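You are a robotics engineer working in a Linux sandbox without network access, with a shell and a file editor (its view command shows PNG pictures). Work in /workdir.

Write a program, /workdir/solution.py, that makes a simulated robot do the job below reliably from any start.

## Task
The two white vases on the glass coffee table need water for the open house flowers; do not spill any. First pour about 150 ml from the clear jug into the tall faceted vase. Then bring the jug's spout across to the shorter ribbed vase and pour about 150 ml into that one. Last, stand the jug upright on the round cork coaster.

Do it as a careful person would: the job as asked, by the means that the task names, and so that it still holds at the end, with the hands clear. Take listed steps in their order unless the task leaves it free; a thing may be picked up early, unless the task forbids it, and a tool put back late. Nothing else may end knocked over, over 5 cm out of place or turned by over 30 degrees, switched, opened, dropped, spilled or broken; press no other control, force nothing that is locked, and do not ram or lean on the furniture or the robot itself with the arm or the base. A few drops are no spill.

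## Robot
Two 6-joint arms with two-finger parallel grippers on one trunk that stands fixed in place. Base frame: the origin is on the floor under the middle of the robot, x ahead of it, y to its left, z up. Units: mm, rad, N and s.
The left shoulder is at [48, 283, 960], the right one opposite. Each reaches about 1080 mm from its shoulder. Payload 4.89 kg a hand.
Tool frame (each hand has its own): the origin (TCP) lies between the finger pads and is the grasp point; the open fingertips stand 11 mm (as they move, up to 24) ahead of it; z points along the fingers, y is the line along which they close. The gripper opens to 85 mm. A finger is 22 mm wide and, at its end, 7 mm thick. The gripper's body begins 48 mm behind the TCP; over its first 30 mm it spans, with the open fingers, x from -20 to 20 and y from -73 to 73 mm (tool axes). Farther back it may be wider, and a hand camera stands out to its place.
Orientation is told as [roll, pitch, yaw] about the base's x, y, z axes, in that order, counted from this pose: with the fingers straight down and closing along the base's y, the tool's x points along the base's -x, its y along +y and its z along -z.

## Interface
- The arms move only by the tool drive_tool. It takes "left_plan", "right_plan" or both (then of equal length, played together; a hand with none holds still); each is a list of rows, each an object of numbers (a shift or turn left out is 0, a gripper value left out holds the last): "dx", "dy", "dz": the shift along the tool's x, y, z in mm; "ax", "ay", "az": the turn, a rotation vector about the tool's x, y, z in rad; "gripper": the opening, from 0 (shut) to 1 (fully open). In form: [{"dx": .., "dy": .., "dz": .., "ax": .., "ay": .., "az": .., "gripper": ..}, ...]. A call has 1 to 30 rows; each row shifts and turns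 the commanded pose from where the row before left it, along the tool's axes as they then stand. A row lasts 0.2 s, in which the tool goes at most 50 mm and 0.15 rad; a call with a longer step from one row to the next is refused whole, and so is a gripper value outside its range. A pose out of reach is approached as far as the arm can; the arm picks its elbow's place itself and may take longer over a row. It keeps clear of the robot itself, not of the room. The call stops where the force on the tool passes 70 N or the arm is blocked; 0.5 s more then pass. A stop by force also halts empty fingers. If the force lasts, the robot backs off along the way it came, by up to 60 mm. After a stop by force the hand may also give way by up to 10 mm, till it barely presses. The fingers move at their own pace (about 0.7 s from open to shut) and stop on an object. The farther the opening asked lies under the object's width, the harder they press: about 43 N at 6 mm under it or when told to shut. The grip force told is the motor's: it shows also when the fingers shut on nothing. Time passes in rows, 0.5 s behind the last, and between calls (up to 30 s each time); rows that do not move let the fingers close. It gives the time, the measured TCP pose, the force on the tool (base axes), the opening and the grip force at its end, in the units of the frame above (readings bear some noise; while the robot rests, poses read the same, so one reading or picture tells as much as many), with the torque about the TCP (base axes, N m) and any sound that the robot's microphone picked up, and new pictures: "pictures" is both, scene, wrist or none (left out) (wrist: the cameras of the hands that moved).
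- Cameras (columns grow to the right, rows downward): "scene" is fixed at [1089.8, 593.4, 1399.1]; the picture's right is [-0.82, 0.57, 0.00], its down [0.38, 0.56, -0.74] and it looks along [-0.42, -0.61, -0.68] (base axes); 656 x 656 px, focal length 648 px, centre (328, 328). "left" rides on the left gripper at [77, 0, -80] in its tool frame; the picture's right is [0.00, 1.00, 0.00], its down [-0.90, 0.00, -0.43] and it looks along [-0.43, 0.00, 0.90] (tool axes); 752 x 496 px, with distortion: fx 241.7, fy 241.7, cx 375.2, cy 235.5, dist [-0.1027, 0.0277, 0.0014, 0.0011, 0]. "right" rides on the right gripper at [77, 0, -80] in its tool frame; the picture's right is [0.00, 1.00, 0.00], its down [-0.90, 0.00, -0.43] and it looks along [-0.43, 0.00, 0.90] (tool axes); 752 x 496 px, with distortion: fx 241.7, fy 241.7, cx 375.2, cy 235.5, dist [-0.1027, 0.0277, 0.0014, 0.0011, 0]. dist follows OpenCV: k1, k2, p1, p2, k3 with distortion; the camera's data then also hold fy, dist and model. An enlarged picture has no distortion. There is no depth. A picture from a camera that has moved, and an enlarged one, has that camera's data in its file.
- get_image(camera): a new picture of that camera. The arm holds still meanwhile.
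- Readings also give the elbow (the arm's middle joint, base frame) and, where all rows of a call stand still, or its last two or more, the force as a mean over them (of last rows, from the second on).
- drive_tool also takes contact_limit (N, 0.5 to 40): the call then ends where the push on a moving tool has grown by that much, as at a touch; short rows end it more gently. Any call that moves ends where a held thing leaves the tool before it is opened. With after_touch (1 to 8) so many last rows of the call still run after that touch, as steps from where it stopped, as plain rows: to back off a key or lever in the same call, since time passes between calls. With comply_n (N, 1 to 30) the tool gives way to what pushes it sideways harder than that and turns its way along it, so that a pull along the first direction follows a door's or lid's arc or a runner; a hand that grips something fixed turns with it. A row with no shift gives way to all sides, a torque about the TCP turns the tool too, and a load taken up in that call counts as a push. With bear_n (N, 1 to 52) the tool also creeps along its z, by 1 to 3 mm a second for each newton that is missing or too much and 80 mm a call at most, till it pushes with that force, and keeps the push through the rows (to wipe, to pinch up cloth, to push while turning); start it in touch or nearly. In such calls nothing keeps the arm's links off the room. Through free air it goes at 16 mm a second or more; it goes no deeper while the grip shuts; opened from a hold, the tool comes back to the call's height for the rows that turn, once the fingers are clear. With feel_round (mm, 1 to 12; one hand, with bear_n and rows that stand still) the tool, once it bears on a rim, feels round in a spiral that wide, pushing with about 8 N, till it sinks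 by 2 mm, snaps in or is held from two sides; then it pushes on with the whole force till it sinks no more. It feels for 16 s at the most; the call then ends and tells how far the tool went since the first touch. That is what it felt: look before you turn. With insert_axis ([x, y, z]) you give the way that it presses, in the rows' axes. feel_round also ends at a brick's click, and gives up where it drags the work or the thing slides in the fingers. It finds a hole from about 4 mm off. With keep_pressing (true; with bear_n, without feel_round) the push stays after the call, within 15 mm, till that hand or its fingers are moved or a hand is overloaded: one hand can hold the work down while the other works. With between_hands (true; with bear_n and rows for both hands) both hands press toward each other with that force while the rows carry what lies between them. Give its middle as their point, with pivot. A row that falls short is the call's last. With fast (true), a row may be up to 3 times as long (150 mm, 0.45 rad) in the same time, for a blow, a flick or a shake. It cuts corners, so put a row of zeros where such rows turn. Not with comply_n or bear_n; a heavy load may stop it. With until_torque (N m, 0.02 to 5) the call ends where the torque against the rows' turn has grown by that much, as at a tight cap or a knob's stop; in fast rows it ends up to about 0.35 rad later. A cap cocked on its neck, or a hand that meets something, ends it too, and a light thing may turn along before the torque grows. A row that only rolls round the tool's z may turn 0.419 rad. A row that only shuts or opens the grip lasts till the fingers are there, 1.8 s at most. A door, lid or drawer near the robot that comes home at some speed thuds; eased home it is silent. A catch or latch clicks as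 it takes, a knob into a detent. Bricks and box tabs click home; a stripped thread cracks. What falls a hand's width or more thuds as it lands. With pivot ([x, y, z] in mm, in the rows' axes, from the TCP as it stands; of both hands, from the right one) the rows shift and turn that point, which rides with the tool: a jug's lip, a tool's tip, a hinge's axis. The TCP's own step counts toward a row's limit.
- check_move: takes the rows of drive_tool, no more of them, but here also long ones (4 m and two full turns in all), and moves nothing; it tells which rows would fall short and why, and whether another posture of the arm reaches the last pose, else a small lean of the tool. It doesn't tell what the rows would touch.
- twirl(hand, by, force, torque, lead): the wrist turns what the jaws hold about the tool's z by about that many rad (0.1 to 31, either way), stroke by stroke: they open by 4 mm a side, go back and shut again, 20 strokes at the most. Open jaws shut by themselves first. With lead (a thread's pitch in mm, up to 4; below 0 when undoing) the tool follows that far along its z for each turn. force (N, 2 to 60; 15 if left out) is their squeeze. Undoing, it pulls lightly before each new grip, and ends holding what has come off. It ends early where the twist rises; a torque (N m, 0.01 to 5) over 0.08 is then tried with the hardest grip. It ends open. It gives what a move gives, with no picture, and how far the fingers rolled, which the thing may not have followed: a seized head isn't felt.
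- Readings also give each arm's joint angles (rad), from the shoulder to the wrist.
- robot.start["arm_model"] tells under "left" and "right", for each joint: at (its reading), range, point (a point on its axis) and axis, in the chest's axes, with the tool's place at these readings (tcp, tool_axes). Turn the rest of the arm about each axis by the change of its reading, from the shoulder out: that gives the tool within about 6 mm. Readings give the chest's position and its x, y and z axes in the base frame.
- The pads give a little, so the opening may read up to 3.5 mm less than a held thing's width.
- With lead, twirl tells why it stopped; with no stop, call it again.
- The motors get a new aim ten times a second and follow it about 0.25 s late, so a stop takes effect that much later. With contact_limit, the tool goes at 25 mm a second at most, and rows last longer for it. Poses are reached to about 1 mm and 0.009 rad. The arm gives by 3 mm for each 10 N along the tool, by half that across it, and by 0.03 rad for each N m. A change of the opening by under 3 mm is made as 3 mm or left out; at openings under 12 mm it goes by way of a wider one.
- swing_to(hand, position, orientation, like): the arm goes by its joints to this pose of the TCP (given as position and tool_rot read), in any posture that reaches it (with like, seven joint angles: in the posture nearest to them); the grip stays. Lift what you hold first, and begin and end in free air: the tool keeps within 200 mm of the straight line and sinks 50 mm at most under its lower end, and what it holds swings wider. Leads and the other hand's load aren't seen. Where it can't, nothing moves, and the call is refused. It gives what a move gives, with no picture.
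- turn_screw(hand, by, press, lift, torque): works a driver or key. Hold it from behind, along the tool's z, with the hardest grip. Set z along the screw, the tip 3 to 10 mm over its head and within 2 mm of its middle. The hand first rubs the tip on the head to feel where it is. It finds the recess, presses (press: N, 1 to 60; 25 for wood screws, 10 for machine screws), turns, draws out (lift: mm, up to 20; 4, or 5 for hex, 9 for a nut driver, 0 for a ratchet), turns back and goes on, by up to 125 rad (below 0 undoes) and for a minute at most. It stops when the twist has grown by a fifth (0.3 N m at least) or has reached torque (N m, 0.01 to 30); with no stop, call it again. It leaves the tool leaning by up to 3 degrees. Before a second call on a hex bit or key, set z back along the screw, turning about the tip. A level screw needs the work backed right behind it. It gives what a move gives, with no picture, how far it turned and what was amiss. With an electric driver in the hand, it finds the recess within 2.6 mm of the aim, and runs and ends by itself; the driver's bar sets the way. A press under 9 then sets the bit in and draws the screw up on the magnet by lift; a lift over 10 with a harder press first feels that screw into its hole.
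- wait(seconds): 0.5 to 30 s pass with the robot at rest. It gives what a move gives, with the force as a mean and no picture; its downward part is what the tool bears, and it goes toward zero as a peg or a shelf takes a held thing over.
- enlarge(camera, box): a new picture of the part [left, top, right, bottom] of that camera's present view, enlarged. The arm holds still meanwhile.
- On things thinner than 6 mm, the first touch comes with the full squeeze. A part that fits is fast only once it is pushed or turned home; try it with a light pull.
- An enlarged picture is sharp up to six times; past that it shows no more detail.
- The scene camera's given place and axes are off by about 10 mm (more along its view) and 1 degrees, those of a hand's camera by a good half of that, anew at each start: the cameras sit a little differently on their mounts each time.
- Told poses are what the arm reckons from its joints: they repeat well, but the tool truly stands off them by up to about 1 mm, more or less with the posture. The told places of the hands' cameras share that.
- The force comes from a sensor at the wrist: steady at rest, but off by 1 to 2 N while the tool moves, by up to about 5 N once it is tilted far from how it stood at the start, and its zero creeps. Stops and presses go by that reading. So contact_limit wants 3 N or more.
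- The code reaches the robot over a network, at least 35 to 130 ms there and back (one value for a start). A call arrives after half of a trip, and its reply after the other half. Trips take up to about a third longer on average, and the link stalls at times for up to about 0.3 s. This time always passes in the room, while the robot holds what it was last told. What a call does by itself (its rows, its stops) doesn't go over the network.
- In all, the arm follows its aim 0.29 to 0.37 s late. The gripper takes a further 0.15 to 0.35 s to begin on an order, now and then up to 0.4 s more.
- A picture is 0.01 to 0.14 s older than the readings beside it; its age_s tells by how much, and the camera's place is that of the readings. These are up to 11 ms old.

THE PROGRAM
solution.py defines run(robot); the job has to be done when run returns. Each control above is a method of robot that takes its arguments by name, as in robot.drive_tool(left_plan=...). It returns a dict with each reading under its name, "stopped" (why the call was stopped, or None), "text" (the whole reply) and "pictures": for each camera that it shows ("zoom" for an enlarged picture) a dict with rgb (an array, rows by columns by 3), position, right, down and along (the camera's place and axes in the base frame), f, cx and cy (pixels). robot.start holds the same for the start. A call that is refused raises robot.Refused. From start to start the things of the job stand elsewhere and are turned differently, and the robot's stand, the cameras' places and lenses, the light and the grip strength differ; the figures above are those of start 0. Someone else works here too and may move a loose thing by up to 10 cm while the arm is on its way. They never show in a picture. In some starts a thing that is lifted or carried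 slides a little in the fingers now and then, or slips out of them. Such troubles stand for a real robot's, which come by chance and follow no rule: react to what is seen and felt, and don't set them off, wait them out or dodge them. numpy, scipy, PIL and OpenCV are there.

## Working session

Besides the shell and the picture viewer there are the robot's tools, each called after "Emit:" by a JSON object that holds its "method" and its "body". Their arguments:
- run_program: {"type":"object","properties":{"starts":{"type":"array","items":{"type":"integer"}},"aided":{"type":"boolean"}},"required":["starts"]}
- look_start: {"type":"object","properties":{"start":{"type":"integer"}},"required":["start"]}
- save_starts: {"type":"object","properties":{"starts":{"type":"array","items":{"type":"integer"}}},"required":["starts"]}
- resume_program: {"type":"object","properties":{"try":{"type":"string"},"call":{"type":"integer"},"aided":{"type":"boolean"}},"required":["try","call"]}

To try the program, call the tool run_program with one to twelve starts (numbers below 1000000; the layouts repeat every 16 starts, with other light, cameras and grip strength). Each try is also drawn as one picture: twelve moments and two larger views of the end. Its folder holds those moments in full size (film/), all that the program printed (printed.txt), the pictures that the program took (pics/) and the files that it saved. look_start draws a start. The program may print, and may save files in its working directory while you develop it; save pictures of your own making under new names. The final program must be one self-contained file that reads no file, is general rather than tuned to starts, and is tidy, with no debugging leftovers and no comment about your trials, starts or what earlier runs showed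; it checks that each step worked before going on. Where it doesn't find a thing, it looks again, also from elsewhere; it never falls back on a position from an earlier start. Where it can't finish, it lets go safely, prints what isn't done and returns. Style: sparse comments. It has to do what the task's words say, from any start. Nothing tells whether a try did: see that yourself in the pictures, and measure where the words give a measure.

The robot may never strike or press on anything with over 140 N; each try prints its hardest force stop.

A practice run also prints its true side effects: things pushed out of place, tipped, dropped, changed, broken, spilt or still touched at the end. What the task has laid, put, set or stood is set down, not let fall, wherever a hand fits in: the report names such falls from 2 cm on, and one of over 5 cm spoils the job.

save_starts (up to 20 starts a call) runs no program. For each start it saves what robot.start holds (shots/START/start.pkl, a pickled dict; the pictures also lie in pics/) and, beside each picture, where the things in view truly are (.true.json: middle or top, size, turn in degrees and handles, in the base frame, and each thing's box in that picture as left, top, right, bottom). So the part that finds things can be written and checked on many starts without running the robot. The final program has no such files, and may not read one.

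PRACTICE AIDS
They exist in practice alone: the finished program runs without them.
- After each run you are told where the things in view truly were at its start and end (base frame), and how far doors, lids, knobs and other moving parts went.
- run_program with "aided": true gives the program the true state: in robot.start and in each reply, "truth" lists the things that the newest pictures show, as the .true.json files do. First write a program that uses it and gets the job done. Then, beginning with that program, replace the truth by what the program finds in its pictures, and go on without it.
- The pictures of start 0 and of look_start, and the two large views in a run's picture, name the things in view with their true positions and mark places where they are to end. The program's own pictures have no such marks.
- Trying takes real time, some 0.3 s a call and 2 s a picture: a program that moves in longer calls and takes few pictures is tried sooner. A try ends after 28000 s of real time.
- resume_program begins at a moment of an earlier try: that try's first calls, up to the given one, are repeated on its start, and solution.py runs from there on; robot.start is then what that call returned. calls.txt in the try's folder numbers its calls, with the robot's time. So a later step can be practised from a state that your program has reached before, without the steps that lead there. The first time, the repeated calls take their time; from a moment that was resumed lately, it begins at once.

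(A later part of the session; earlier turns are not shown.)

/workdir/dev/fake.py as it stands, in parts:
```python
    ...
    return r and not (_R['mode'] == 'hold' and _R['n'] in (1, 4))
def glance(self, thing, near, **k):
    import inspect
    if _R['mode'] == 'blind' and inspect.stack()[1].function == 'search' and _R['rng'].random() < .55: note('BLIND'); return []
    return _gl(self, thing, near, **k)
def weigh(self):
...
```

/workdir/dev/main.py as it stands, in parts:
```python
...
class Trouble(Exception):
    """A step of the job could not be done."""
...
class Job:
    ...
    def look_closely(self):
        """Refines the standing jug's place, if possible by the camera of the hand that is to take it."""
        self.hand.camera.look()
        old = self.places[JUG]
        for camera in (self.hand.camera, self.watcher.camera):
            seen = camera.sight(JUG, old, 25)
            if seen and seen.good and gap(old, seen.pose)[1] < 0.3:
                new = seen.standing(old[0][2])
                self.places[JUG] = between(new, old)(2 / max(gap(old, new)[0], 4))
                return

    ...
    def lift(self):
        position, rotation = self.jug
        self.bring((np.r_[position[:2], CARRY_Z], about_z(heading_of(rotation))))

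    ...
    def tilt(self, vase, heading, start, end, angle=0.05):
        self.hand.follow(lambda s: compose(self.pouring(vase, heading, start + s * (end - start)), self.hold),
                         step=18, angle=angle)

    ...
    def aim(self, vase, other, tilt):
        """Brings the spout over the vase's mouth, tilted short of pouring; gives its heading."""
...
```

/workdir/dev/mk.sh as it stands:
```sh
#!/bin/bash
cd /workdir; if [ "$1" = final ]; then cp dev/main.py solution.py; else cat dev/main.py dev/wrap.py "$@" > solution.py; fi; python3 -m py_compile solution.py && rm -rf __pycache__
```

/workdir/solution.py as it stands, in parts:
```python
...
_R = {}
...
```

```bash
cd /workdir; for d in runs/026_*; do echo "== $d"; grep -E "^(calib|place|MOVED|CLOSE|hold|stopped|GAVE)" $d/log.txt | cut -c1-230; done
```

```text
== runs/026_start115
calib 0.85 {'jug': 'lrs', 'tall': 'lrslr', 'ribb': 'lrslr', 'coas': 'lrslr'} [1.35 1.83 7.92 0.02 0.44 0.3 ] [ 3.49 -2.76 -0.88  0.14 -0.21  0.09] [ 3.39 -0.61 13.36  0.14 -0.67 -0.44]
place jug [606.7 426.4 669.1] [  0.    0.  -77.5] ERR [0.64 1.39 0.12] 0.5
place tall faceted vase [921.9 157.2 742.4] [ 0.   0.  -5.3] ERR [-2.07  0.24  1.36] 
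place ribbed vase [772.5  77.4 657.8] [ 0.   0.  -5.8] ERR [-0.54  1.4   0.85] 
place coaster [555.4  30.1 465.4] [0.  0.  4.8] ERR [ 0.41  2.09 -0.61] 
CLOSE [0.15 0.53 0.  ] ERR jug frame [-1.9  1.7  0.1] [0.  0.  0.6] -> [-1.4  1.5  0.1] [0.  0.  0.4]
hold 110.9 [-0.2 -4.3 -3.2] [ 0.6  1.  -1. ] open 73.5
hold 125.6 [ 2.8 -2.9 -2.9] [ 0.8  2.5 -5. ] open 73.5
hold 157.9 [ 3.1 -2.3 -1.5] [ 1.1  1.6 -0.7] open 73.5
hold 184.4 [ 3.2 -4.3 -0.8] [ 0.7  1.3 -2.5] open 73.5
stopped stopped in row 6 (left hand): the force on the tool changed by as much as was asked; the commanded pose now lies on the row's line, as far along as the tool got [524.7 -35.2 591.6] [ -89.5    1.8 -122.6] [ 0.8  1.9 -1.5]
== runs/026_start116
calib 0.9 {'jug': 'lrslr', 'tall': 'lrslr', 'ribb': 'lrslr', 'coas': 'lrsl'} [-6.86  2.33  9.99  0.34  0.05 -0.37] [-1.15 -0.9   6.93 -0.22  0.32 -0.23] [  4.59   2.59 -11.    -0.31  -0.55   0.23]
place jug [681.5 231.4 670.1] [   0.     0.  -174.3] ERR [-0.17  0.94  1.12] -0.3
place tall faceted vase [1017.7   13.1  740.7] [ 0.   0.  -1.2] ERR [ 0.68  0.09 -0.29] 
place ribbed vase [922.3 -97.9 656.9] [ 0.   0.  -2.2] ERR [ 0.33  0.11 -0.1 ] 
place coaster [ 707.9 -283.   466.3] [0.  0.  0.1] ERR [-0.1   2.01  0.34] 
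CLOSE [-3.38 -5.04  0.  ] ERR jug frame [ 0.5 -1.4  1.1] [ 0.  0. -1.] -> [-3.5  3.2  1.1] [ 0.   0.  -0.4]
hold 103.6 [ 0.9 -2.5 -0.9] [-0.1  0.5 -1.6] open 75.7
hold 124.5 [ 1.6 -3.5 -3. ] [ 0.3  1.8 -1.6] open 75.9
hold 151.1 [ 0.4 -4.2 -3. ] [ 0.3  1.7 -1.4] open 75.9
hold 182.3 [-0.3 -4.3 -3.7] [-0.3  2.1 -1.7] open 75.9
stopped stopped in row 15 (left hand): the force on the tool changed by as much as was asked; the commanded pose now lies on the row's line, as far along as the tool got [ 678.8 -344.6  590.7] [ -90.1    2.4 -123.5] [-8.4  2.1  3.
== runs/026_start135
calib 0.71 {'jug': 'lrlr', 'tall': 'lrlr', 'ribb': 'lrslr', 'coas': 'lrlr'} [-1.52  0.36  8.19  0.26 -0.19 -0.27] [ 1.91  3.13  3.37 -0.15 -0.18  0.25] [ -0.59 -10.32   3.2    0.67  -0.2    0.02]
place jug [755.5 320.7 670. ] [  0.    0.  162.8] ERR [ 0.96 -1.5   1.  ] -0.2
place tall faceted vase [1045.    81.1  742. ] [0.  0.  3.5] ERR [-0.   -0.85  1.03] 
place ribbed vase [918.1 -67.4 658.8] [ 0.   0.  -4.6] ERR [ 0.12 -0.39  1.8 ] 
place coaster [ 698.8 -184.7  465.4] [0.  0.  1.7] ERR [ 0.77 -0.75 -0.62] 
CLOSE [-0.93 -1.35  0.  ] ERR jug frame [ 0.4 -2.5  1. ] [ 0.   0.  -0.7] -> [-0.6 -1.2  1. ] [ 0.   0.  -0.2]
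hold 103.3 [ 1.4 -1.1 -4.1] [-0.6  1.5 -1.9] open 72.0
hold 128.0 [ 0.1 -1.2 -3.2] [-0.2  1.3 -1.1] open 72.0
hold 159.2 [ 0.3 -2.2 -3.2] [-0.6  1.3 -2.6] open 72.0
hold 185.0 [ 0.8 -2.2 -4.9] [-0.8  1.5 -2.4] open 72.0
stopped stopped in row 13 (left hand): the force on the tool changed by as much as was asked; the commanded pose now lies on the row's line, as far along as the tool got [ 669.2 -248.1  592.1] [ -90.2    1.9 -122.5] [-2.5  1.1  5.
== runs/026_start148
calib 0.7 {'jug': 'lrslr', 'tall': 'lrslr', 'ribb': 'lrlrs', 'coas': 'lrsl'} [-3.44 -0.66 -5.7  -0.06  0.05 -0.18] [ 4.84 -0.49  6.94  0.29  0.23  0.45] [  2.82  -1.62 -11.95  -0.67  -0.46   0.26]
place jug [683.1 230.4 669.6] [   0.     0.  -174.2] ERR [ 1.51 -0.    0.56] -0.2
place tall faceted vase [1016.7   14.   741.3] [ 0.   0.  -5.6] ERR [-0.28  1.03  0.28] 
place ribbed vase [922.2 -96.3 657.9] [ 0.   0.  -7.4] ERR [0.24 1.69 0.89] 
place coaster [ 709.6 -282.9  465.4] [0.  0.  0.7] ERR [ 1.65  2.05 -0.6 ] 
CLOSE [-0.25 -1.08  0.  ] ERR jug frame [-0.6 -1.8  0.6] [ 0.  0. -1.] -> [-1.6 -1.3  0.6] [ 0.   0.  -0.5]
hold 91.0 [ 0.3 -1.6 -2.1] [ 0.7  1.1 -1. ] open 72.3
hold 115.1 [ 1.   0.3 -2.4] [-0.3  1.5 -2.8] open 72.3
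hold 141.3 [ 1.2 -0.1 -1.2] [-0.4  0.8 -1.6] open 72.3
hold 167.7 [ 2.1 -2.7 -1.6] [ 0.3  1.  -2.6] open 72.0
stopped stopped in row 10 (left hand): the force on the tool changed by as much as was asked; the commanded pose now lies on the row's line, as far along as the tool got [ 680.8 -348.4  592.1] [ -89.7    1.5 -122.4] [ 1.1 -0.6  3.
== runs/026_start149
calib 0.47 {'jug': 'lrslr', 'tall': 'lrslr', 'ribb': 'lrslr', 'coas': 'lrslr'} [ 5.69 -3.55 -4.09  0.29 -0.09  0.11] [ 1.02 -0.77 -0.97  0.22  0.3   0.67] [-0.95  9.29 26.7   0.88 -0.44 -1.41]
place jug [655.5 228.9 669.2] [ 0.   0.  89.9] ERR [ 1.5  -1.59  0.2 ] -0.1
place tall faceted vase [941.  186.4 741.3] [ 0.   0.  -5.6] ERR [ 0.04 -0.59  0.35] 
place ribbed vase [846.5  76.2 658.1] [ 0.   0.  -5.9] ERR [0.51 0.16 1.12] 
place coaster [623.2 -82.8 464.9] [0.  0.  3.3] ERR [ 2.2   0.18 -1.13] 
CLOSE [ 0.38 -0.16  0.  ] ERR jug frame [-1.6 -1.5  0.2] [ 0.   0.  -0.1] -> [-1.8 -1.9  0.2] [0.  0.  0.2]
hold 78.2 [ 0.5 -1.6 -2.8] [ 0.1  1.6 -1.5] open 72.3
hold 92.0 [-0.8 -0.9 -1.8] [ 0.2  0.2 -0.9] open 72.3
hold 117.7 [ 0.9 -1.3 -2.1] [ 0.2  0.9 -1.9] open 72.3
hold 144.2 [ 1.6 -2.5 -1.9] [ 0.5  0.8 -1.9] open 72.3
stopped stopped in row 10 (left hand): the force on the tool changed by as much as was asked; the commanded pose now lies on the row's line, as far along as the tool got [ 593.8 -147.5  592.4] [ -89.7    1.5 -123. ] [0.6 4.  3.9]
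== runs/026_start62
calib 1.16 {'jug': 'lrslr', 'tall': 'lrslr', 'ribb': 'lrslr', 'coas': 'lrslr'} [-0.24 -1.69 -2.55 -0.17 -0.36  0.04] [ 0.38  0.97 -6.41  0.23  0.04 -0.09] [-10.04  12.05   8.25   0.9   -0.47  -0.85]
place jug [734.  179.2 669.5] [ 0.  0. 90.] ERR [-0.01 -1.3   0.46] 0.0
place tall faceted vase [1019.1  136.7  740.8] [ 0.   0.  -6.8] ERR [-1.89 -0.25 -0.22] 
place ribbed vase [924.9  26.5 657.1] [ 0.   0.  -9.3] ERR [-1.15  0.52  0.1 ] 
place coaster [703.4  -6.6 465. ] [0.  0.  3.4] ERR [ 0.38  0.38 -1.  ] 
CLOSE [ 0.59 -0.01  0.  ] ERR jug frame [-1.3  0.   0.5] [0. 0. 0.] -> [-1.3 -0.6  0.5] [0.  0.  0.1]
hold 68.2 [ 0.  -0.1 -1.7] [-0.4  0.7 -0.6] open 72.5
hold 90.5 [ 2.5 -1.1 -3.5] [ 0.4  2.3 -2.1] open 72.5
hold 124.0 [ 0.7 -1.4 -0.7] [-0.2  0.3 -4.2] open 72.2
hold 150.5 [ 1.3 -2.6 -1.5] [-0.3  0.9 -2.8] open 72.5
stopped stopped in row 9 (left hand): the force on the tool changed by as much as was asked; the commanded pose now lies on the row's line, as far along as the tool got [673.3 -70.8 591.7] [ -90.2    1.7 -122.5] [-1.7  3.3 -1. ]
== runs/026_start63
calib 1.27 {'jug': 'lrslr', 'tall': 'lrslr', 'ribb': 'lrslr', 'coas': 'lrslr'} [-1.96 -6.19 -1.15 -0.36  0.35 -0.11] [ 0.4  -0.41 12.64  0.44  0.42  0.17] [  7.99   0.48 -13.52   0.63   0.29   0.24]
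place jug [639.7 279.6 670.1] [ 0.   0.  89.9] ERR [ 0.73 -0.86  1.11] -0.1
place tall faceted vase [936.8 262.9 741.9] [ 0.   0.  -4.2] ERR [-0.17 -1.11  0.95] 
place ribbed vase [831.  125.8 657.8] [ 0.   0.  -2.2] ERR [ 0.01 -0.21  0.83] 
place coaster [609.4  60.  465.3] [ 0.   0.  -2.2] ERR [ 0.38 -0.   -0.75] 
CLOSE [-1.19 -1.16  0.  ] ERR jug frame [-0.9 -0.7  1.1] [ 0.   0.  -0.1] -> [-2.   0.5  1.1] [0.  0.  0.1]
hold 67.3 [ 1.6 -1.6 -1.7] [-0.2  1.3 -1.1] open 72.4
hold 81.1 [ 2.  -1.5 -2.6] [-0.3  1.9 -1. ] open 72.4
hold 107.6 [ 0.9 -2.4 -1.1] [ 0.4  1.3 -2.3] open 72.4
hold 134.3 [ 1.3 -2.4 -1.4] [ 0.1  1.3 -2.3] open 72.4
stopped stopped in row 9 (left hand): the force on the tool changed by as much as was asked; the commanded pose now lies on the row's line, as far along as the tool got [580.3  -4.5 592. ] [ -89.8    1.8 -122.5] [-5.2 -1.2  1.7]
== runs/026_start83
calib 1.2 {'jug': 'lrs', 'tall': 'lrslr', 'ribb': 'lrslr', 'coas': 'lrslr'} [ 2.16  0.09 -0.63  0.42  0.03 -0.19] [-0.83 -1.28 -7.27  0.42 -0.08  0.22] [-3.88 -5.31  7.67 -0.35  0.35  0.3 ]
place jug [607.  425.4 668.6] [  0.    0.  -77.9] ERR [ 0.9   0.32 -0.4 ] 0.1
place tall faceted vase [921.7 159.2 741.1] [ 0.   0.  -2.9] ERR [-2.25  2.19  0.07] 
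place ribbed vase [773.   78.3 656.4] [0.  0.  8.3] ERR [-0.02  2.35 -0.62] 
place coaster [556.8  30.8 465.2] [0.  0.  7.9] ERR [ 1.84  2.82 -0.76] 
CLOSE [1.94 1.59 0.  ] ERR jug frame [-1.   1.4 -0.4] [0.  0.  1.3] -> [ 0.5 -0.7 -0.4] [0.  0.  0.7]
hold 123.2 [-1.4 -1.7 -3.7] [0.4 0.3 0. ] open 72.4
hold 137.5 [ 0.  -1.3 -3.4] [-0.4  1.2 -1.4] open 72.4
hold 163.3 [ 2.9 -0.7 -1.5] [-0.   1.1 -0.9] open 72.4
hold 196.7 [ 3.5 -2.9 -2.9] [ 0.2  1.6 -1.6] open 72.4
stopped stopped in row 10 (left hand): the force on the tool changed by as much as was asked; the commanded pose now lies on the row's line, as far along as the tool got [525.6 -35.3 591.8] [ -90.     2.3 -123. ] [-3.6 -3.1  6.4]
== runs/026_start96
calib 0.49 {'jug': 'lrlr', 'tall': 'lrslr', 'ribb': 'lrlr', 'coas': 'lrlr'} [-0.91 -1.86  6.44 -0.62  0.32 -0.08] [-4.42 -2.5  -2.59 -0.16  0.05  0.23] [-3.26 10.15  1.77 -1.29 -0.39  0.28]
place jug [699.9 302.3 669.5] [  0.    0.  -82.9] ERR [ 0.95 -0.36  0.53] 0.1
place tall faceted vase [1017.2   91.3  741. ] [ 0.   0.  -3.2] ERR [0.22 0.34 0.03] 
place ribbed vase [987.1 -43.3 657.6] [ 0.   0.  -5.6] ERR [0.08 0.71 0.58] 
place coaster [717.6  77.6 464.9] [0.  0.  2.4] ERR [ 0.56 -0.38 -1.13] 
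CLOSE [-0.99 -1.3   0.  ] ERR jug frame [0.1 0.7 0.5] [0.  0.  0.9] -> [-1.5  0.7  0.5] [0.  0.  0.7]
hold 111.9 [ 1.1 -0.7 -2.2] [-0.3  1.9 -2. ] open 72.4
hold 126.2 [ 0.1  0.1 -1.6] [-0.1  1.7 -2. ] open 72.4
hold 152.1 [-0.8 -0.3 -0.9] [-0.3  1.9 -1.5] open 72.4
hold 189.6 [-0.9 -2.6 -0.1] [-0.1  1.5 -2.6] open 72.4
stopped stopped in row 5 (left hand): the force on the tool changed by as much as was asked; the commanded pose now lies on the row's line, as far along as the tool got [689.8  16.2 591.4] [ -90.1    1.9 -122.1] [-0.7  3.5  3.1]
== runs/026_start99
calib 0.67 {'jug': 'lrsr', 'tall': 'lrslr', 'ribb': 'lrslr', 'coas': 'lrlrs'} [ 3.63  2.92  1.61  0.52  0.04 -0.38] [ 1.15 -1.47  1.69 -0.07  0.51  0.24] [ 5.96 11.42  3.65 -0.43  0.32 -0.34]
place jug [609.  426.4 669.2] [  0.    0.  -78.8] ERR [2.87 1.41 0.16] -0.8
place tall faceted vase [925.2 156.6 741.5] [0.  0.  4.3] ERR [ 1.21 -0.39  0.54] 
place ribbed vase [774.1  76.6 657.5] [ 0.   0.  -1.4] ERR [1.15 0.64 0.49] 
place coaster [557.1  29.5 464.8] [0.  0.  4.1] ERR [ 2.07  1.45 -1.23] 
CLOSE [ 0.74 -0.66  0.  ] ERR jug frame [1.1 1.2 0.2] [0.  0.  1.3] -> [0.4 0.6 0.2] [0.  0.  0.9]
hold 119.0 [-0.2 -3.7 -1.6] [ 0.5  0.2 -0.4] open 73.2
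hold 134.3 [ 0.9 -4.  -1.9] [ 0.9  1.  -1.1] open 73.2
hold 161.1 [ 1.3 -2.6 -0.9] [ 1.   1.2 -1.4] open 73.2
hold 188.1 [ 1.9 -2.9 -2.1] [ 0.5  1.4 -1.5] open 73.2
stopped stopped in row 8 (left hand): the force on the tool changed by as much as was asked; the commanded pose now lies on the row's line, as far along as the tool got [516.3 -28.8 591.9] [ -89.5    1.9 -133.6] [-0.4  1.5  1.5]
```

```bash
cd /workdir && sed -i 's|between(new, old)(2 / max(gap(old, new)\[0\], 4))|between(new, old)(4 / max(gap(old, new)[0], 8))|' dev/main.py && sed -i 's/def glance(self, thing, near, \*\*k)/def glance(self, thing, near, *a, **k)/; s/_gl(self, thing, near, \*\*k)/_gl(self, thing, near, *a, **k)/' dev/fake.py && cat > dev/nopour.py <<'E'


def pour(self, vase, other):
    h = self.aim(vase, other, 55)
    if _R.get('mode') == 'fail': raise Trouble('made up')
    self.tilt(vase, h, 55, 0); self.lift()
Job.pour = pour
E
dev/mk.sh dev/fake.py dev/nopour.py && grep -n "between(new" solution.py
```

```text
585:                self.places[JUG] = between(new, old)(4 / max(gap(old, new)[0], 8))
```

Emit:
{"method": "run_program", "body": {"starts": [64,65,66,67,68,71,72,73,76,77], "aided": true}}

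```text
start 64: the program ran to its end; ended at 84 s after 64 calls; force stops 0; side effects: none; picture: runs/027_start64/film.png
truly, at the start (base frame, mm): water jug middle [696.0, 327.0, 565.0], turned 97.0 degrees; tall faceted vase middle [1017.0, 91.0, 603.0], turned -90.0 degrees; ribbed vase middle [987.0, -44.0, 561.0], turned -91.0 degrees; coaster top [717.0, 78.0, 466.0], turned 179.0 degrees
truly, at the end (base frame, mm): water jug middle [688.0, 286.0, 565.0], turned -126.0 degrees; tall faceted vase middle [1017.0, 91.0, 603.0], turned -90.0 degrees; ribbed vase middle [987.0, -44.0, 561.0], turned -91.0 degrees; coaster top [717.0, 78.0, 466.0], turned 179.0 degrees
truly, parts that move: boxwood sprigs turns from -10 (shut) to 10 (open) degrees: 0 at the start, 0 to 0.2 on the way, 0.2 at the end
MODE blind
Stopped: lost sight of the jug. Not done: pick up the jug; pour into the tall faceted vase; pour into the ribbed vase; stand the jug on the coaster.

start 65: the program ran to its end; ended at 291 s after 206 calls; force stops 0; side effects: none; picture: runs/027_start65/film.png
truly, at the start (base frame, mm): water jug middle [756.0, 206.0, 565.0], turned -90.0 degrees; tall faceted vase middle [1043.0, 187.0, 603.0], turned -90.0 degrees; ribbed vase middle [948.0, 76.0, 561.0], turned -90.0 degrees; coaster top [726.0, 10.0, 466.0], turned -90.0 degrees
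truly, at the end (base frame, mm): water jug middle [715.0, -9.0, 571.0], turned -125.0 degrees; tall faceted vase middle [1043.0, 187.0, 603.0], turned -90.0 degrees; ribbed vase middle [948.0, 76.0, 561.0], turned -90.0 degrees
truly, parts that move: boxwood sprigs turns from -10 (shut) to 10 (open) degrees: 0 at the start, 0 to 0.2 on the way, 0.2 at the end
MODE hold
The jug stands on the coaster.

start 66: the program ran to its end; ended at 155 s after 105 calls; force stops 0; side effects: none; picture: runs/027_start66/film.png
truly, at the start (base frame, mm): water jug middle [780.0, 324.0, 565.0], turned -90.0 degrees; tall faceted vase middle [1067.0, 305.0, 603.0], turned -90.0 degrees; ribbed vase middle [972.0, 194.0, 561.0], turned -90.0 degrees; coaster top [750.0, 85.0, 466.0], turned 5.0 degrees
truly, at the end (base frame, mm): water jug middle [783.0, 324.0, 565.0], turned -90.0 degrees; tall faceted vase middle [1067.0, 305.0, 603.0], turned -90.0 degrees; ribbed vase middle [972.0, 194.0, 561.0], turned -90.0 degrees; coaster top [750.0, 85.0, 466.0], turned 5.0 degrees; coaster middle [750.0, 85.0, 463.0], turned 5.0 degrees
truly, parts that move: boxwood sprigs turns from -10 (shut) to 10 (open) degrees: 0 at the start, 0 to 0.2 on the way, 0.2 at the end
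MODE hold
Stopped: found no way to pour into the tall faceted vase. Not done: pour into the tall faceted vase; pour into the ribbed vase; stand the jug on the coaster.

start 67: the program ran to its end; ended at 352 s after 225 calls; force stops 0; side effects: none; picture: runs/027_start67/film.png
truly, at the start (base frame, mm): water jug middle [601.0, 449.0, 565.0], turned 102.0 degrees; tall faceted vase middle [924.0, 157.0, 603.0], turned 6.0 degrees; ribbed vase middle [773.0, 76.0, 561.0], turned -90.0 degrees; coaster top [555.0, 28.0, 466.0], turned 17.0 degrees
truly, at the end (base frame, mm): water jug middle [541.0, 9.0, 571.0], turned -125.0 degrees; tall faceted vase middle [924.0, 157.0, 603.0], turned 6.0 degrees; ribbed vase middle [773.0, 76.0, 561.0], turned -90.0 degrees; coaster middle [556.0, 27.0, 463.0], turned 17.0 degrees
truly, parts that move: boxwood sprigs turns from -10 (shut) to 10 (open) degrees: 0 at the start, 0 to 0.2 on the way, 0.2 at the end
MODE hold
The jug stands on the coaster.

start 68: the program ran to its end; ended at 141 s after 97 calls; force stops 0; side effects: none; picture: runs/027_start68/film.png
truly, at the start (base frame, mm): water jug middle [706.0, 233.0, 565.0], turned 6.0 degrees; tall faceted vase middle [1017.0, 13.0, 603.0], turned -90.0 degrees; ribbed vase middle [922.0, -98.0, 561.0], turned -90.0 degrees; coaster top [708.0, -285.0, 466.0], turned -177.0 degrees
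truly, at the end (base frame, mm): water jug middle [690.0, 208.0, 565.0], turned -74.0 degrees; tall faceted vase middle [1017.0, 13.0, 603.0], turned -90.0 degrees; ribbed vase middle [922.0, -98.0, 561.0], turned -90.0 degrees; coaster top [708.0, -285.0, 466.0], turned -177.0 degrees; boxwood sprigs middle [1007.0, 272.0, 648.0], turned to 0.2 degrees (shut -10.0, open 10.0)
truly, parts that move: boxwood sprigs turns from -10 (shut) to 10 (open) degrees: 0 at the start, 0 to 0.2 on the way, 0.2 at the end
MODE blind
Stopped: found no way to pour into the tall faceted vase. Not done: pour into the tall faceted vase; pour into the ribbed vase; stand the jug on the coaster.

start 71: the program ran to its end; ended at 134 s after 94 calls; force stops 0; side effects: none; picture: runs/027_start71/film.png
truly, at the start (base frame, mm): water jug middle [778.0, 315.0, 565.0], turned -17.0 degrees; tall faceted vase middle [1045.0, 82.0, 603.0], turned -168.0 degrees; ribbed vase middle [918.0, -67.0, 561.0], turned -179.0 degrees; coaster top [698.0, -184.0, 466.0], turned 114.0 degrees
truly, at the end (base frame, mm): water jug middle [762.0, 299.0, 565.0], turned -77.0 degrees; tall faceted vase middle [1045.0, 82.0, 603.0], turned -168.0 degrees; ribbed vase middle [918.0, -67.0, 561.0], turned -179.0 degrees; coaster top [698.0, -184.0, 466.0], turned 114.0 degrees; boxwood sprigs middle [1008.0, 330.0, 648.0], turned to 0.2 degrees (shut -10.0, open 10.0)
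truly, parts that move: boxwood sprigs turns from -10 (shut) to 10 (open) degrees: 0 at the start, 0 to 0.2 on the way, 0.2 at the end
MODE blind
Stopped: found no way to pour into the tall faceted vase. Not done: pour into the tall faceted vase; pour into the ribbed vase; stand the jug on the coaster.

start 72: the program ran to its end; ended at 319 s after 214 calls; force stops 0; side effects: none; picture: runs/027_start72/film.png
truly, at the start (base frame, mm): water jug middle [715.0, 206.0, 565.0], turned -90.0 degrees; tall faceted vase middle [1002.0, 187.0, 603.0], turned -90.0 degrees; ribbed vase middle [907.0, 76.0, 561.0], turned -90.0 degrees; coaster top [680.0, -20.0, 466.0], turned 180.0 degrees
truly, at the end (base frame, mm): water jug middle [669.0, -37.0, 571.0], turned -124.0 degrees; tall faceted vase middle [1002.0, 187.0, 603.0], turned -90.0 degrees; ribbed vase middle [907.0, 76.0, 561.0], turned -90.0 degrees
truly, parts that move: boxwood sprigs turns from -10 (shut) to 10 (open) degrees: 0 at the start, 0 to 0.2 on the way, 0.2 at the end
MODE hold
The jug stands on the coaster.

start 73: the program ran to its end; ended at 72 s after 59 calls; force stops 0; side effects: none; picture: runs/027_start73/film.png
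truly, at the start (base frame, mm): water jug middle [730.0, 292.0, 565.0], turned -90.0 degrees; tall faceted vase middle [1017.0, 273.0, 603.0], turned -90.0 degrees; ribbed vase middle [922.0, 162.0, 561.0], turned -90.0 degrees; coaster top [695.0, -18.0, 466.0], turned 3.0 degrees
truly, at the end (base frame, mm): water jug middle [730.0, 292.0, 565.0], turned -90.0 degrees; tall faceted vase middle [1017.0, 273.0, 603.0], turned -90.0 degrees; ribbed vase middle [922.0, 162.0, 561.0], turned -90.0 degrees; coaster top [695.0, -18.0, 466.0], turned 3.0 degrees
MODE blind
Stopped: lost sight of the jug. Not done: pick up the jug; pour into the tall faceted vase; pour into the ribbed vase; stand the jug on the coaster.

start 76: the program ran to its end; ended at 133 s after 95 calls; force stops 0; side effects: none; picture: runs/027_start76/film.png
truly, at the start (base frame, mm): water jug middle [727.0, 206.0, 565.0], turned -90.0 degrees; tall faceted vase middle [1014.0, 187.0, 603.0], turned -90.0 degrees; ribbed vase middle [919.0, 76.0, 561.0], turned -90.0 degrees; coaster top [707.0, -69.0, 466.0], turned 3.0 degrees
truly, at the end (base frame, mm): water jug middle [731.0, 206.0, 565.0], turned -90.0 degrees; tall faceted vase middle [1014.0, 187.0, 603.0], turned -90.0 degrees; ribbed vase middle [919.0, 76.0, 561.0], turned -90.0 degrees; coaster top [707.0, -69.0, 466.0], turned 3.0 degrees; coaster middle [707.0, -69.0, 463.0], turned 3.0 degrees
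truly, parts that move: boxwood sprigs turns from -10 (shut) to 10 (open) degrees: 0 at the start, 0 to 0.2 on the way, 0.2 at the end
MODE fail
Stopped: made up. Not done: pour into the tall faceted vase; pour into the ribbed vase; stand the jug on the coaster.

start 77: the program ran to its end; ended at 130 s after 99 calls; force stops 0; side effects: none; picture: runs/027_start77/film.png
truly, at the start (base frame, mm): water jug middle [752.0, 391.0, 565.0], turned -106.0 degrees; tall faceted vase middle [1017.0, 138.0, 603.0], turned -90.0 degrees; ribbed vase middle [922.0, 27.0, 561.0], turned -90.0 degrees; coaster top [709.0, -57.0, 466.0], turned 3.0 degrees
truly, at the end (base frame, mm): water jug middle [751.0, 388.0, 565.0], turned -106.0 degrees; tall faceted vase middle [1017.0, 138.0, 603.0], turned -90.0 degrees; ribbed vase middle [922.0, 27.0, 561.0], turned -90.0 degrees; coaster top [709.0, -57.0, 466.0], turned 3.0 degrees; boxwood sprigs middle [1008.0, 397.0, 648.0], turned to 0.1 degrees (shut -10.0, open 10.0)
truly, parts that move: boxwood sprigs turns from -10 (shut) to 10 (open) degrees: 0 at the start, 0 to 0.1 on the way, 0.1 at the end
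MODE fail
Stopped: made up. Not done: pour into the tall faceted vase; pour into the ribbed vase; stand the jug on the coaster.
```

```bash
cd /workdir && for n in 64 73 66 68 71; do echo "== $n"; grep -vE "^(place|calib)" runs/027_start$n/log.txt | awk '/FAKE/{f=1} f' | cut -c1-170; done
```

```text
== 64
FAKE jug [45.19 41.01  0.  ]
FAKE tall faceted vase [41.58 66.08  0.  ]
FAKE ribbed vase [52.72 21.12  0.  ]
FAKE coaster [ 68.35 -16.18   0.  ]
grip 23.9 55 55.2 [-0.2 -0.5  0.8]
   sight right jug 25 NONE
   sight scene jug 25 NONE
   sight right jug 130 0.98 [-45.31 -41.5    0.75] [-45.33 -40.58] [  0.4   0.2 -82.5]
   sight scene jug 130 0.75 [-47.74 -38.    -2.9 ] [-45.07 -41.11] [  0.2  -0.1 -84.5]
MOVED jug [700.2 304.7 669.2] [  0.    0.  -82.5]
grip 27.3 55 55.2 [-0.2 -0.5  0.6]
BLIND
BLIND
   sight right jug 25 0.88 [ 0.04 -0.21  0.51] [0.17 0.31] [  0.7   0.3 -82.5]
   sight scene jug 25 0.85 [ 0.15 -0.61  0.19] [-0.02 -0.41] [  0.1  -0.2 -83.3]
grip 43.4 0 21.6 [-0.9  0.9  0.7]
grip 59.0 35 35.3 [-0.3 -0.5  0.1]
   sight right jug 25 0.91 [2.47 0.5  2.68] [3.16 3.17] [-0.2 -0.1 54.1]
   sight scene jug 25 0.88 [ 0.9   4.68 -2.14] [2.86 2.38] [ 0.2  0.3 54.1]
grip 69.5 14 13.9 [ 2.7 -1.5 -1.4]
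BLIND
BLIND
BLIND
BLIND
grip 79.9 14 13.9 [ 2.4 -1.2 -1.2]
GAVE UP
== 73
FAKE jug [ 22.8  -52.55   0.  ]
FAKE tall faceted vase [ 16.97 -74.97   0.  ]
FAKE ribbed vase [-26.03 -63.05   0.  ]
FAKE coaster [-43.59   8.27   0.  ]
grip 29.1 14 13.7 [-4.1 -2.1 -1.2]
   sight right jug 25 NONE
   sight scene jug 25 NONE
   sight right jug 130 0.92 [-23.2   49.69   2.14] [-23.14  52.41] [-0.1  0.4 92. ]
   sight scene jug 130 0.83 [-22.91  54.65   2.82] [-22.71  52.46] [-0.2  0.5 89.9]
MOVED jug [730.8 315.8 668.8] [ 0.  0. 92.]
grip 32.5 14 13.7 [-4.2 -2.  -1.3]
BLIND
BLIND
   sight right jug 25 0.99 [ 0.97 -0.3   0.61] [1.16 0.32] [-0.5  0.2 90.2]
   sight scene jug 25 0.92 [0.17 0.99 0.91] [0.24 0.29] [ 0.3  0.7 90. ]
   sight left jug 25 0.97 [ 0.76  1.1  -1.02] [-0.14  0.15] [-0.1  0.2 90.2]
CLOSE [-0.07  0.08  0.  ] ERR jug frame [-0.7 -0.8 -0.2] [0. 0. 2.] -> [-0.6 -0.7 -0.2] [0.  0.  1.1]
BLIND
BLIND
BLIND
BLIND
BLIND
grip 65.9 14 13.7 [-4.7 -2.  -0.6]
GAVE UP
== 66
FAKE jug [-9.21 81.57  0.  ]
FAKE tall faceted vase [ 54.19 -49.65   0.  ]
FAKE ribbed vase [-22.62 -61.95   0.  ]
FAKE coaster [15.28 44.94  0.  ]
grip 29.7 14 14.0 [-3.5 -0.8 -3.7]
   sight right jug 25 NONE
   sight scene jug 25 NONE
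   sight right jug 130 0.96 [  8.93 -82.79   0.84] [  9.03 -81.69] [ 0.2  0.7 92.1]
   sight scene jug 130 0.79 [  9.38 -79.58   3.75] [  9.65 -82.41] [ 0.2  0.  90.4]
MOVED jug [778.  346.6 669.6] [ 0.   0.  92.1]
grip 33.1 14 14.0 [-3.2 -1.6 -3.6]
   sight right jug 25 0.98 [-0.11 -1.61  1.39] [0.05 0.22] [-0.2  0.6 91.8]
   sight scene jug 25 0.87 [ 0.38 -0.09  0.47] [ 0.42 -0.44] [ 0.2  0.5 90.5]
   sight left jug 25 0.92 [ 1.75  0.59 -1.86] [ 0.06 -1.13] [ 0.   0.7 90.2]
CLOSE [ 0.03 -0.56  0.  ] ERR jug frame [-1.9  2.   0.6] [0.  0.  2.1] -> [-2.4  2.   0.6] [0.  0.  1.1]
   sight right jug 25 0.98 [-0.05 -0.88  1.28] [0.09 0.81] [-0.2  0.5 91.6]
   sight scene jug 25 0.88 [0.33 0.45 0.38] [0.35 0.16] [ 0.4  0.4 90.5]
   sight right jug 25 0.98 [ 0.04 -0.68  0.95] [0.15 0.58] [-0.1  0.5 92. ]
   sight scene jug 25 0.85 [0.45 0.43 0.63] [ 0.49 -0.05] [ 0.5  0.5 90.7]
grip 57.5 85 72.1 [-4.6  0.1 -5.9]
   sight right jug 25 0.95 [-1.66 -3.42  0.66] [-1.59 -2.48] [-1.1  3.9 89.6]
   sight scene jug 25 0.91 [-1.02 -2.13 -1.52] [-1.13 -0.93] [-0.3  4.1 90. ]
hold 64.0 [ 1.   0.9 -2.2] [ 0.1  1.9 -1.1] open 72.1
stopped stopped in row 11 (left hand): the force on the tool changed by as much as was asked; the commanded pose now lies on the row's line, as far along as the tool got 
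grip 77.3 14 14.3 [-3.6 -1.5 -3.7]
   sight right jug 25 0.99 [1.42 0.09 1.  ] [1.54 1.41] [-0.1  0.5 92.1]
   sight scene jug 25 0.9 [1.77 1.11 0.34] [1.8  0.85] [ 0.2  0.6 90.8]
grip 88.2 14 14.3 [-3.3 -1.4 -3. ]
   sight right jug 25 0.99 [1.41 0.12 1.02] [1.53 1.46] [-0.1  0.5 92.1]
   sight scene jug 25 0.89 [1.77 1.07 0.29] [1.79 0.86] [ 0.2  0.5 90.8]
   sight left jug 25 0.96 [ 3.02  2.   -2.19] [ 0.98 -0.01] [ 0.   0.6 90.5]
CLOSE [ 0.49 -0.01  0.  ] ERR jug frame [-3.4  4.   0.6] [0.  0.  1.1] -> [-3.5  3.5  0.6] [0.  0.  0.8]
   sight right jug 25 0.99 [0.9  0.07 1.04] [1.02 1.44] [-0.1  0.6 92. ]
   sight scene jug 25 0.89 [1.25 1.5  0.9 ] [1.31 0.82] [ 0.2  0.5 90.8]
   sight right jug 25 0.98 [0.92 0.2  0.99] [1.04 1.51] [-0.1  0.5 92.1]
   sight scene jug 25 0.82 [1.2  1.62 0.96] [1.27 0.9 ] [ 0.4  0.3 90.8]
grip 112.8 85 72.9 [-3.  -1.6 -2.2]
   sight right jug 25 0.97 [ 1.32 -2.82 -0.01] [ 1.31 -2.83] [ 0.3  4.1 87.9]
   sight scene jug 25 0.91 [ 1.67 -1.96 -1.21] [ 1.58 -1.01] [ 1.2  4.  88.7]
hold 119.2 [ 0.8 -1.9 -2.2] [ 0.5  1.8 -2.5] open 73.2
stopped stopped in row 11 (left hand): the force on the tool changed by as much as was asked; the commanded pose now lies on the row's line, as far along as the tool got 
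grip 145.8 14 13.5 [-4.3 -1.5 -3.4]
   sight right jug 25 0.98 [1.94 0.24 0.95] [2.05 1.5 ] [-0.1  0.5 92.1]
   sight scene jug 25 0.91 [2.27 0.88 0.13] [2.28 0.78] [ 0.3  0.6 90.8]
GAVE UP
== 68
FAKE jug [ 51.51 -54.48   0.  ]
FAKE tall faceted vase [ 70.39 -43.98   0.  ]
FAKE ribbed vase [ 72.07 -24.94   0.  ]
FAKE coaster [13.14 93.33  0.  ]
grip 28.1 55 55.1 [-1.   0.   0.5]
BLIND
   sight right jug 25 NONE
   sight scene jug 25 NONE
   sight right jug 130 1.0 [-52.87  57.14  -2.03] [-52.73  54.92] [  -0.4   -0.5 -173.4]
   sight scene jug 130 NONE
MOVED jug [683.3 232.  669.5] [   0.     0.  -173.4]
grip 33.3 55 55.1 [0.7 0.  0.1]
   sight right jug 25 0.98 [ 0.12  1.75 -1.59] [0.23 0.01] [  -0.4   -0.5 -173.2]
   sight scene jug 25 NONE
grip 44.1 0 22.0 [ 1.5 -1.7  1.2]
grip 53.7 35 35.3 [0.5 0.  0.1]
   sight right jug 25 0.98 [ 0.07  3.07 -1.66] [0.19 1.25] [ -0.2  -0.2 105.3]
   sight scene jug 25 NONE
grip 66.1 14 14.4 [-0.1  1.  -0.5]
   sight right jug 25 0.98 [ 0.2   2.98 -1.67] [0.32 1.15] [ -0.2  -0.2 105.5]
   sight scene jug 25 1.0 [ 3.65  0.08 -7.57] [2.77 2.21] [  0.6  -0.1 105.5]
   sight left jug 25 0.95 [ 2.32  2.07 -0.81] [1.78 1.13] [ -0.1   0.  105.7]
CLOSE [0.89 0.56 0.  ] ERR jug frame [-0.8 -0.9  0.5] [ 0.   0.  -0.9] -> [-0.5 -1.9  0.5] [ 0.   0.  -0.6]
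   sight right jug 25 0.98 [-0.71  2.36 -1.63] [-0.6   0.58] [ -0.2  -0.2 105.4]
   sight scene jug 25 1.0 [ 2.81 -0.58 -7.92] [1.88 1.65] [  0.5  -0.  105.5]
BLIND
   sight right jug 25 0.99 [-1.43  1.81 -1.22] [-1.34  0.47] [ -0.1  -0.1 105.6]
   sight scene jug 25 1.0 [ 2.87 -0.64 -7.91] [1.94 1.58] [  0.5  -0.  105.6]
grip 91.8 85 72.0 [-1.   4.4  1.9]
BLIND
BLIND
   sight right jug 25 0.95 [ 1.07  2.92 -1.8 ] [0.66 1.23] [ -0.7   2.8 104.5]
   sight scene jug 25 0.99 [ 4.17 -0.25 -9.32] [3.03 2.43] [  0.5   2.8 104.2]
hold 98.0 [ 1.5 -1.4 -0.5] [ 0.1  0.5 -0.8] open 72.7
stopped stopped in row 9 (left hand): the force on the tool changed by as much as was asked; the commanded pose now lies on the row's line, as far along as the tool got [
grip 129.0 14 14.0 [-0.8  1.9 -0.5]
BLIND
   sight right jug 25 1.0 [-0.03  1.37 -0.9 ] [0.03 0.39] [ -0.2  -0.2 105.3]
   sight scene jug 25 1.0 [ 4.14 -1.19 -7.75] [3.22 0.99] [  0.5  -0.1 105.3]
GAVE UP
== 71
FAKE jug [-59.13 -35.08   0.  ]
FAKE tall faceted vase [ 40.72 -53.88   0.  ]
FAKE ribbed vase [ 17.85 -83.81   0.  ]
FAKE coaster [ 28.11 -46.38   0.  ]
grip 26.8 55 55.2 [-0.8  0.3  0.5]
   sight right jug 25 NONE
   sight scene jug 25 NONE
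   sight right jug 130 0.9 [60.   35.94 -1.15] [59.93 34.49] [  0.6   0.5 163.6]
   sight scene jug 130 0.98 [59.15 32.99 -5.93] [59.11 35.23] [  1.4   0.4 163.6]
MOVED jug [755.1 321.7 670. ] [  0.    0.  163.6]
grip 30.2 55 55.2 [-1.  -0.1 -0.1]
   sight right jug 25 0.93 [-0.19 -0.32  0.42] [-0.17  0.21] [  0.3   0.2 163.4]
   sight scene jug 25 NONE
grip 40.7 0 22.0 [-0.6 -1.6  0.7]
grip 47.7 35 35.2 [ 0.6 -0.2 -0.1]
   sight right jug 25 0.97 [-1.4   0.44 -0.37] [-1.42 -0.03] [ -0.4   0.4 107.1]
   sight scene jug 25 0.98 [-2.18 -0.75 -3.24] [-2.2   0.47] [  1.3   0.  106.3]
grip 59.5 14 14.3 [-0.7  3.7 -0.4]
   sight right jug 25 0.97 [-1.4   0.37 -0.32] [-1.42 -0.04] [ -0.3   0.5 107.1]
   sight scene jug 25 0.98 [-2.19 -0.73 -3.19] [-2.21  0.48] [  1.3  -0.  106.2]
   sight left jug 25 0.95 [-1.71  0.55 -2.21] [-3.08 -1.94] [  0.1   0.6 105.1]
CLOSE [-1.54 -0.97  0.  ] ERR jug frame [-1.3 -1.6  1. ] [ 0.   0.  -0.7] -> [-1.8  0.2  1. ] [ 0.   0.  -0.8]
BLIND
   sight right jug 25 0.97 [0.63 1.87 0.66] [0.67 2.7 ] [ -0.4   0.4 107.1]
   sight scene jug 25 0.97 [-0.64  0.27 -3.07] [-0.65  1.43] [  1.2  -0.  106.2]
BLIND
BLIND
BLIND
   sight right jug 25 0.96 [0.56 2.87 0.05] [0.56 2.93] [ -0.6  -0.2 106.2]
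   sight scene jug 25 0.94 [-0.63  0.18 -3.28] [-0.65  1.42] [  1.4  -0.  106.3]
grip 94.3 85 72.8 [-1.1  7.   1.4]
   sight right jug 25 0.96 [ 0.6  -0.34 -0.29] [ 0.65 -0.68] [ -0.3   3.5 105.7]
   sight scene jug 25 0.94 [-0.62 -1.63 -5.25] [-0.65  0.42] [  1.8   3.  105. ]
hold 100.5 [ 0.8 -0.6 -1.2] [0.9 1.  0.1] open 72.8
stopped stopped in row 3 (left hand): the force on the tool changed by as much as was asked; the commanded pose now lies on the row's line, as far along as the tool got [
grip 125.4 14 13.6 [-0.8  4.4 -0.4]
   sight right jug 25 0.96 [3.5  3.78 0.25] [3.47 4.05] [ -0.6  -0.2 103.4]
   sight scene jug 25 0.97 [ 2.26  1.43 -3.15] [2.24 2.61] [  1.1   0.1 103.1]
GAVE UP
```

```bash
cd /workdir && cat dev/t_shift.py; ls shots | head -30
```

```text
import sys,json,pickle; sys.path.insert(0,'/workdir/dev')
from main import *
np.set_printoptions(precision=2,suppress=True,linewidth=170)
class R: pass
class Stop(Exception): pass
def boom(*a): raise Stop
def layout(s):
    r=R(); r.start=pickle.load(open(f'/workdir/shots/{s}/start.pkl','rb')); j=Job(r)
    T={t['name']:t for t in json.load(open(f'/workdir/shots/{s}/pics/000_scene.true.json'))['things']}
    RJ=about_z(np.radians(T['water jug']['yaw']+180))
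    j.places={JUG:(np.array(T['water jug']['centre'])+RJ@[24.5,0,104],RJ),COASTER:(np.array(T['coaster']['top']),np.eye(3))}
    for o in (TALL,RIBBED): j.places[o]=(np.r_[T[o.name]['centre'][:2],o.z],np.eye(3))
    j.hold=IN_HANDLE; j.hand.swing=boom
    q=j.hand.solve(raised(compose((np.array([700,250,669.]),about_z(1.0)),IN_HANDLE),320),SIDEWAYS)
    j.hand.state=dict(r.start); j.hand.state['left_joint angles']=np.insert(q,2,0)
    return j
RAD={JUG:60,TALL:64,RIBBED:58,COASTER:50}
if __name__=='__main__':
  for s in range(16):
    j=layout(s); P=dict(j.places); out=f'{s:2d}'
    for o in THINGS:
        out+=f' | {o.name[:4]} '
        for a in np.radians(np.arange(0,360,45)):
            j.places=dict(P); p=P[o][0]+float(sys.argv[1])*np.array([np.cos(a),np.sin(a),0]); j.places[o]=(p,P[o][1])
            if any(np.hypot(*(p-P[k][0])[:2])<RAD[o]+RAD[k] for k in THINGS if k is not o): out+='  x'; continue
            try:
                if o is JUG:
                    if j.can_take(j.places[JUG]): out+='  +'
                    else: j.turn_jug()
                elif o is COASTER: j.standing_pose(p); out+='  +'
                else:
                    h=[j.pouring_heading(TALL,RIBBED),j.pouring_heading(RIBBED,TALL)]; out+='%3.0f'%np.degrees(h[o is RIBBED])
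            except Stop: out+='  t'
            except Trouble: out+='  .'
    print(out,flush=True)
0
1
10
11
12
13
14
15
2
3
4
5
6
7
8
9
```

```bash
cd /workdir && (python3 dev/t_shift.py 50 > /tmp/s50.txt & python3 dev/t_shift.py 90 > /tmp/s90.txt; wait); cat /tmp/s50.txt; echo; cat /tmp/s90.txt
```

```text
 0 | jug   t  t  t  t  t  t  t  t | tall  40 40 40 40 40  x  x  x | ribb   .  x  x  x 40 40 40  . | coas   +  +  +  +  +  +  +  +
 1 | jug   +  +  +  +  +  +  +  + | tall  50 40 40 40  x  x  x 40 | ribb   x  x  x 40 40 40 40 40 | coas   +  +  +  +  +  +  +  +
 2 | jug   +  +  +  +  +  +  +  + | tall  60 50 40 40  x  x  x 50 | ribb   x  x  x 40 40 40 40 40 | coas   +  +  +  +  +  +  +  +
 3 | jug   t  t  t  t  t  t  t  t | tall  40 40 40 40 40 40 40 40 | ribb  40 40 40 40 40 40 40 40 | coas   +  +  +  +  +  +  +  +
 4 | jug   t  t  t  t  t  t  t  t | tall   . 40 40 40  x  x  x  . | ribb   x  x  x 40 40 40 40 40 | coas   +  +  +  +  +  +  +  +
 5 | jug   +  +  +  +  +  +  +  + | tall  40 40 40 40  x  x  x 40 | ribb   x  x  x 40 40 40 40 40 | coas   +  +  +  +  +  +  +  +
 6 | jug   +  +  +  t  .  t  +  + | tall  40 40 40 40  x  x  x 40 | ribb   x  x  x 40 40 40 40 40 | coas   +  +  +  +  +  +  +  +
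 7 | jug   t  t  t  t  t  t  t  t | tall   . 50 40 40 40 40 40  . | ribb  40 40 40 40 40 40 40 40 | coas   +  +  +  +  +  +  +  +
 8 | jug   +  +  +  +  +  +  +  + | tall  40 40 40 40  x  x  x 40 | ribb   x  x  x 40 40 40 40 40 | coas   +  +  +  +  +  +  +  +
 9 | jug   +  +  +  +  +  +  +  + | tall  40 40 40 40  x  x  x 40 | ribb   x  x  x 40 40 40 40 40 | coas   +  +  +  +  +  +  +  +
10 | jug   +  +  +  t  .  .  t  + | tall  40 40 40 40  x  x  x 40 | ribb   x  x  x 40 40 40 40 40 | coas   +  +  +  +  +  +  +  +
11 | jug   +  +  +  +  +  +  +  + | tall  40 40 40 40  x  x  x 40 | ribb   x  x  x 40 40 40 40 40 | coas   +  +  +  +  +  +  +  +
12 | jug   +  +  +  +  +  +  +  + | tall  40 40 40 40  x  x  x 40 | ribb   x  x  x 40 40 40 40 40 | coas   +  +  +  +  +  +  +  +
13 | jug   +  +  +  +  +  +  +  + | tall  40 40 40 40  x  x  x 40 | ribb   x  x  x 40 40 40 40 40 | coas   +  +  +  +  +  +  +  +
14 | jug   +  +  +  +  +  +  +  + | tall  40 40 40 40  x  x  x 40 | ribb   x  x  x 40 40 40 40 40 | coas   +  +  +  +  +  +  +  +
15 | jug   +  +  +  +  +  +  +  + | tall  40 40 40 40 40 40 40 40 | ribb  40 40 40 40 40 40 40 40 | coas   +  +  +  +  +  +  +  +

 0 | jug   t  t  t  t  t  t  t  t | tall   . 40 40 40 40  x  x  x | ribb   .  x  x  x 40 40  .  . | coas   +  +  +  +  +  +  +  +
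 1 | jug   +  +  +  +  +  +  +  + | tall   . 50 40 40  x  x  x  . | ribb   x  x  x 40 40 40 40 40 | coas   +  +  +  +  +  +  +  +
 2 | jug   +  +  +  +  +  +  +  + | tall   .  . 40 40  x  x  x  . | ribb   x  x  x 40 40 40 40 40 | coas   +  +  +  +  +  +  +  +
 3 | jug   t  t  t  t  t  t  t  t | tall  40 40 40 40  x  x 40 40 | ribb   x  x 40 40 40 40 40 40 | coas   +  +  +  .  +  +  +  +
 4 | jug   t  t  t  t  t  t  t  t | tall   .  . 40 40  x  x  x  . | ribb   x  x  x 40 40 40 40  . | coas   .  +  +  +  +  +  .  .
 5 | jug   +  +  +  +  t  +  +  + | tall  40 40 40 40  x  x  x 40 | ribb   x  x  x 40 40 40 40 40 | coas   +  +  +  +  +  +  +  +
 6 | jug   +  +  +  .  .  t  t  + | tall  40 40 40 40  x  x  x 40 | ribb   x  x  x 40 40 40 40 40 | coas   +  +  +  +  +  +  +  +
 7 | jug   t  t  t  t  t  t  t  t | tall   .  . 40 40 40  x  .  . | ribb  40  x 40 40 40 40 40  . | coas   +  +  +  +  +  +  +  +
 8 | jug   +  +  +  +  +  +  +  + | tall  50 40 40 40  x  x  x 40 | ribb   x  x  x 40 40 40 40 40 | coas   +  +  +  +  +  +  +  +
 9 | jug   +  +  +  +  +  +  +  + | tall  50 40 40 40  x  x  x 40 | ribb   x  x  x 40 40 40 40 40 | coas   +  +  +  +  +  +  +  +
10 | jug   +  +  +  .  .  .  t  + | tall  40 40 40 40  x  x  x 40 | ribb   x  x  x 40 40 40 40 40 | coas   +  +  +  +  +  +  +  +
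11 | jug   +  +  +  +  +  +  +  + | tall  50 40 40 40  x  x  x 40 | ribb   x  x  x 40 40 40 40 40 | coas   +  +  +  +  +  +  +  +
12 | jug   +  +  +  +  +  +  +  + | tall   . 40 40 40  x  x  x 40 | ribb   x  x  x 40 40 40 40 40 | coas   +  +  +  +  +  +  +  +
13 | jug   +  +  +  +  +  +  +  + | tall   . 40 40 40  x  x  x  . | ribb   x  x  x 40 40 40 40 40 | coas   +  +  +  +  +  +  +  +
14 | jug   +  +  +  +  +  +  x  + | tall   . 40 40 40  x  x  x  . | ribb   x  x  x 40 40 40 40 40 | coas   +  +  x  +  +  +  +  +
15 | jug   +  +  +  +  t  +  +  + | tall  40 40 40 40 40  x  x 40 | ribb  40  x  x 40 40 40 40 40 | coas   +  +  +  +  +  +  +  +
```

```bash
cd /workdir && (python3 dev/t_shift.py 15 > /tmp/s15.txt & python3 dev/t_shift.py 30 > /tmp/s30.txt; wait); grep -F ' .' /tmp/s15.txt; echo; grep -F ' .' /tmp/s30.txt; echo; grep -c MOVED runs/0{18,19,20,21,22,23,24,25,26}_*/log.txt | grep -v ':0'; grep -h heading runs/026_*/log.txt | sort | uniq -c
```

```text
 4 | jug   t  t  t  t  t  t  t  t | tall  50 40 40 40 40  x 40  . | ribb  40  x 40 40 40 40 40 40 | coas   +  +  +  +  +  +  +  +
 7 | jug   t  t  t  t  t  t  t  t | tall   . 40 40 40 40 40 40 50 | ribb  40 40 40 40 40 40 40 40 | coas   +  +  +  +  +  +  +  +

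runs/018_start51/log.txt:5
runs/018_start52/log.txt:2
runs/018_start53/log.txt:1
runs/018_start54/log.txt:1
runs/018_start55/log.txt:1
runs/018_start56/log.txt:1
runs/019_start68/log.txt:3
runs/019_start69/log.txt:3
runs/019_start70/log.txt:4
runs/019_start71/log.txt:3
runs/019_start74/log.txt:3
runs/021_start75/log.txt:1
runs/021_start83/log.txt:10
runs/023_start80/log.txt:1
runs/023_start83/log.txt:1
runs/023_start84/log.txt:1
runs/024_start104/log.txt:1
runs/024_start112/log.txt:1
runs/024_start115/log.txt:1
runs/025_start115/log.txt:1
runs/025_start116/log.txt:2
runs/025_start119/log.txt:1
runs/025_start131/log.txt:1
runs/025_start135/log.txt:2
runs/025_start147/log.txt:1
runs/025_start60/log.txt:1
runs/025_start63/log.txt:5
runs/025_start96/log.txt:2
runs/025_start99/log.txt:3
     20 heading 40.0grep: runs/020_*/log.txt: No such file or directory
grep: runs/022_*/log.txt: No such file or directory
```

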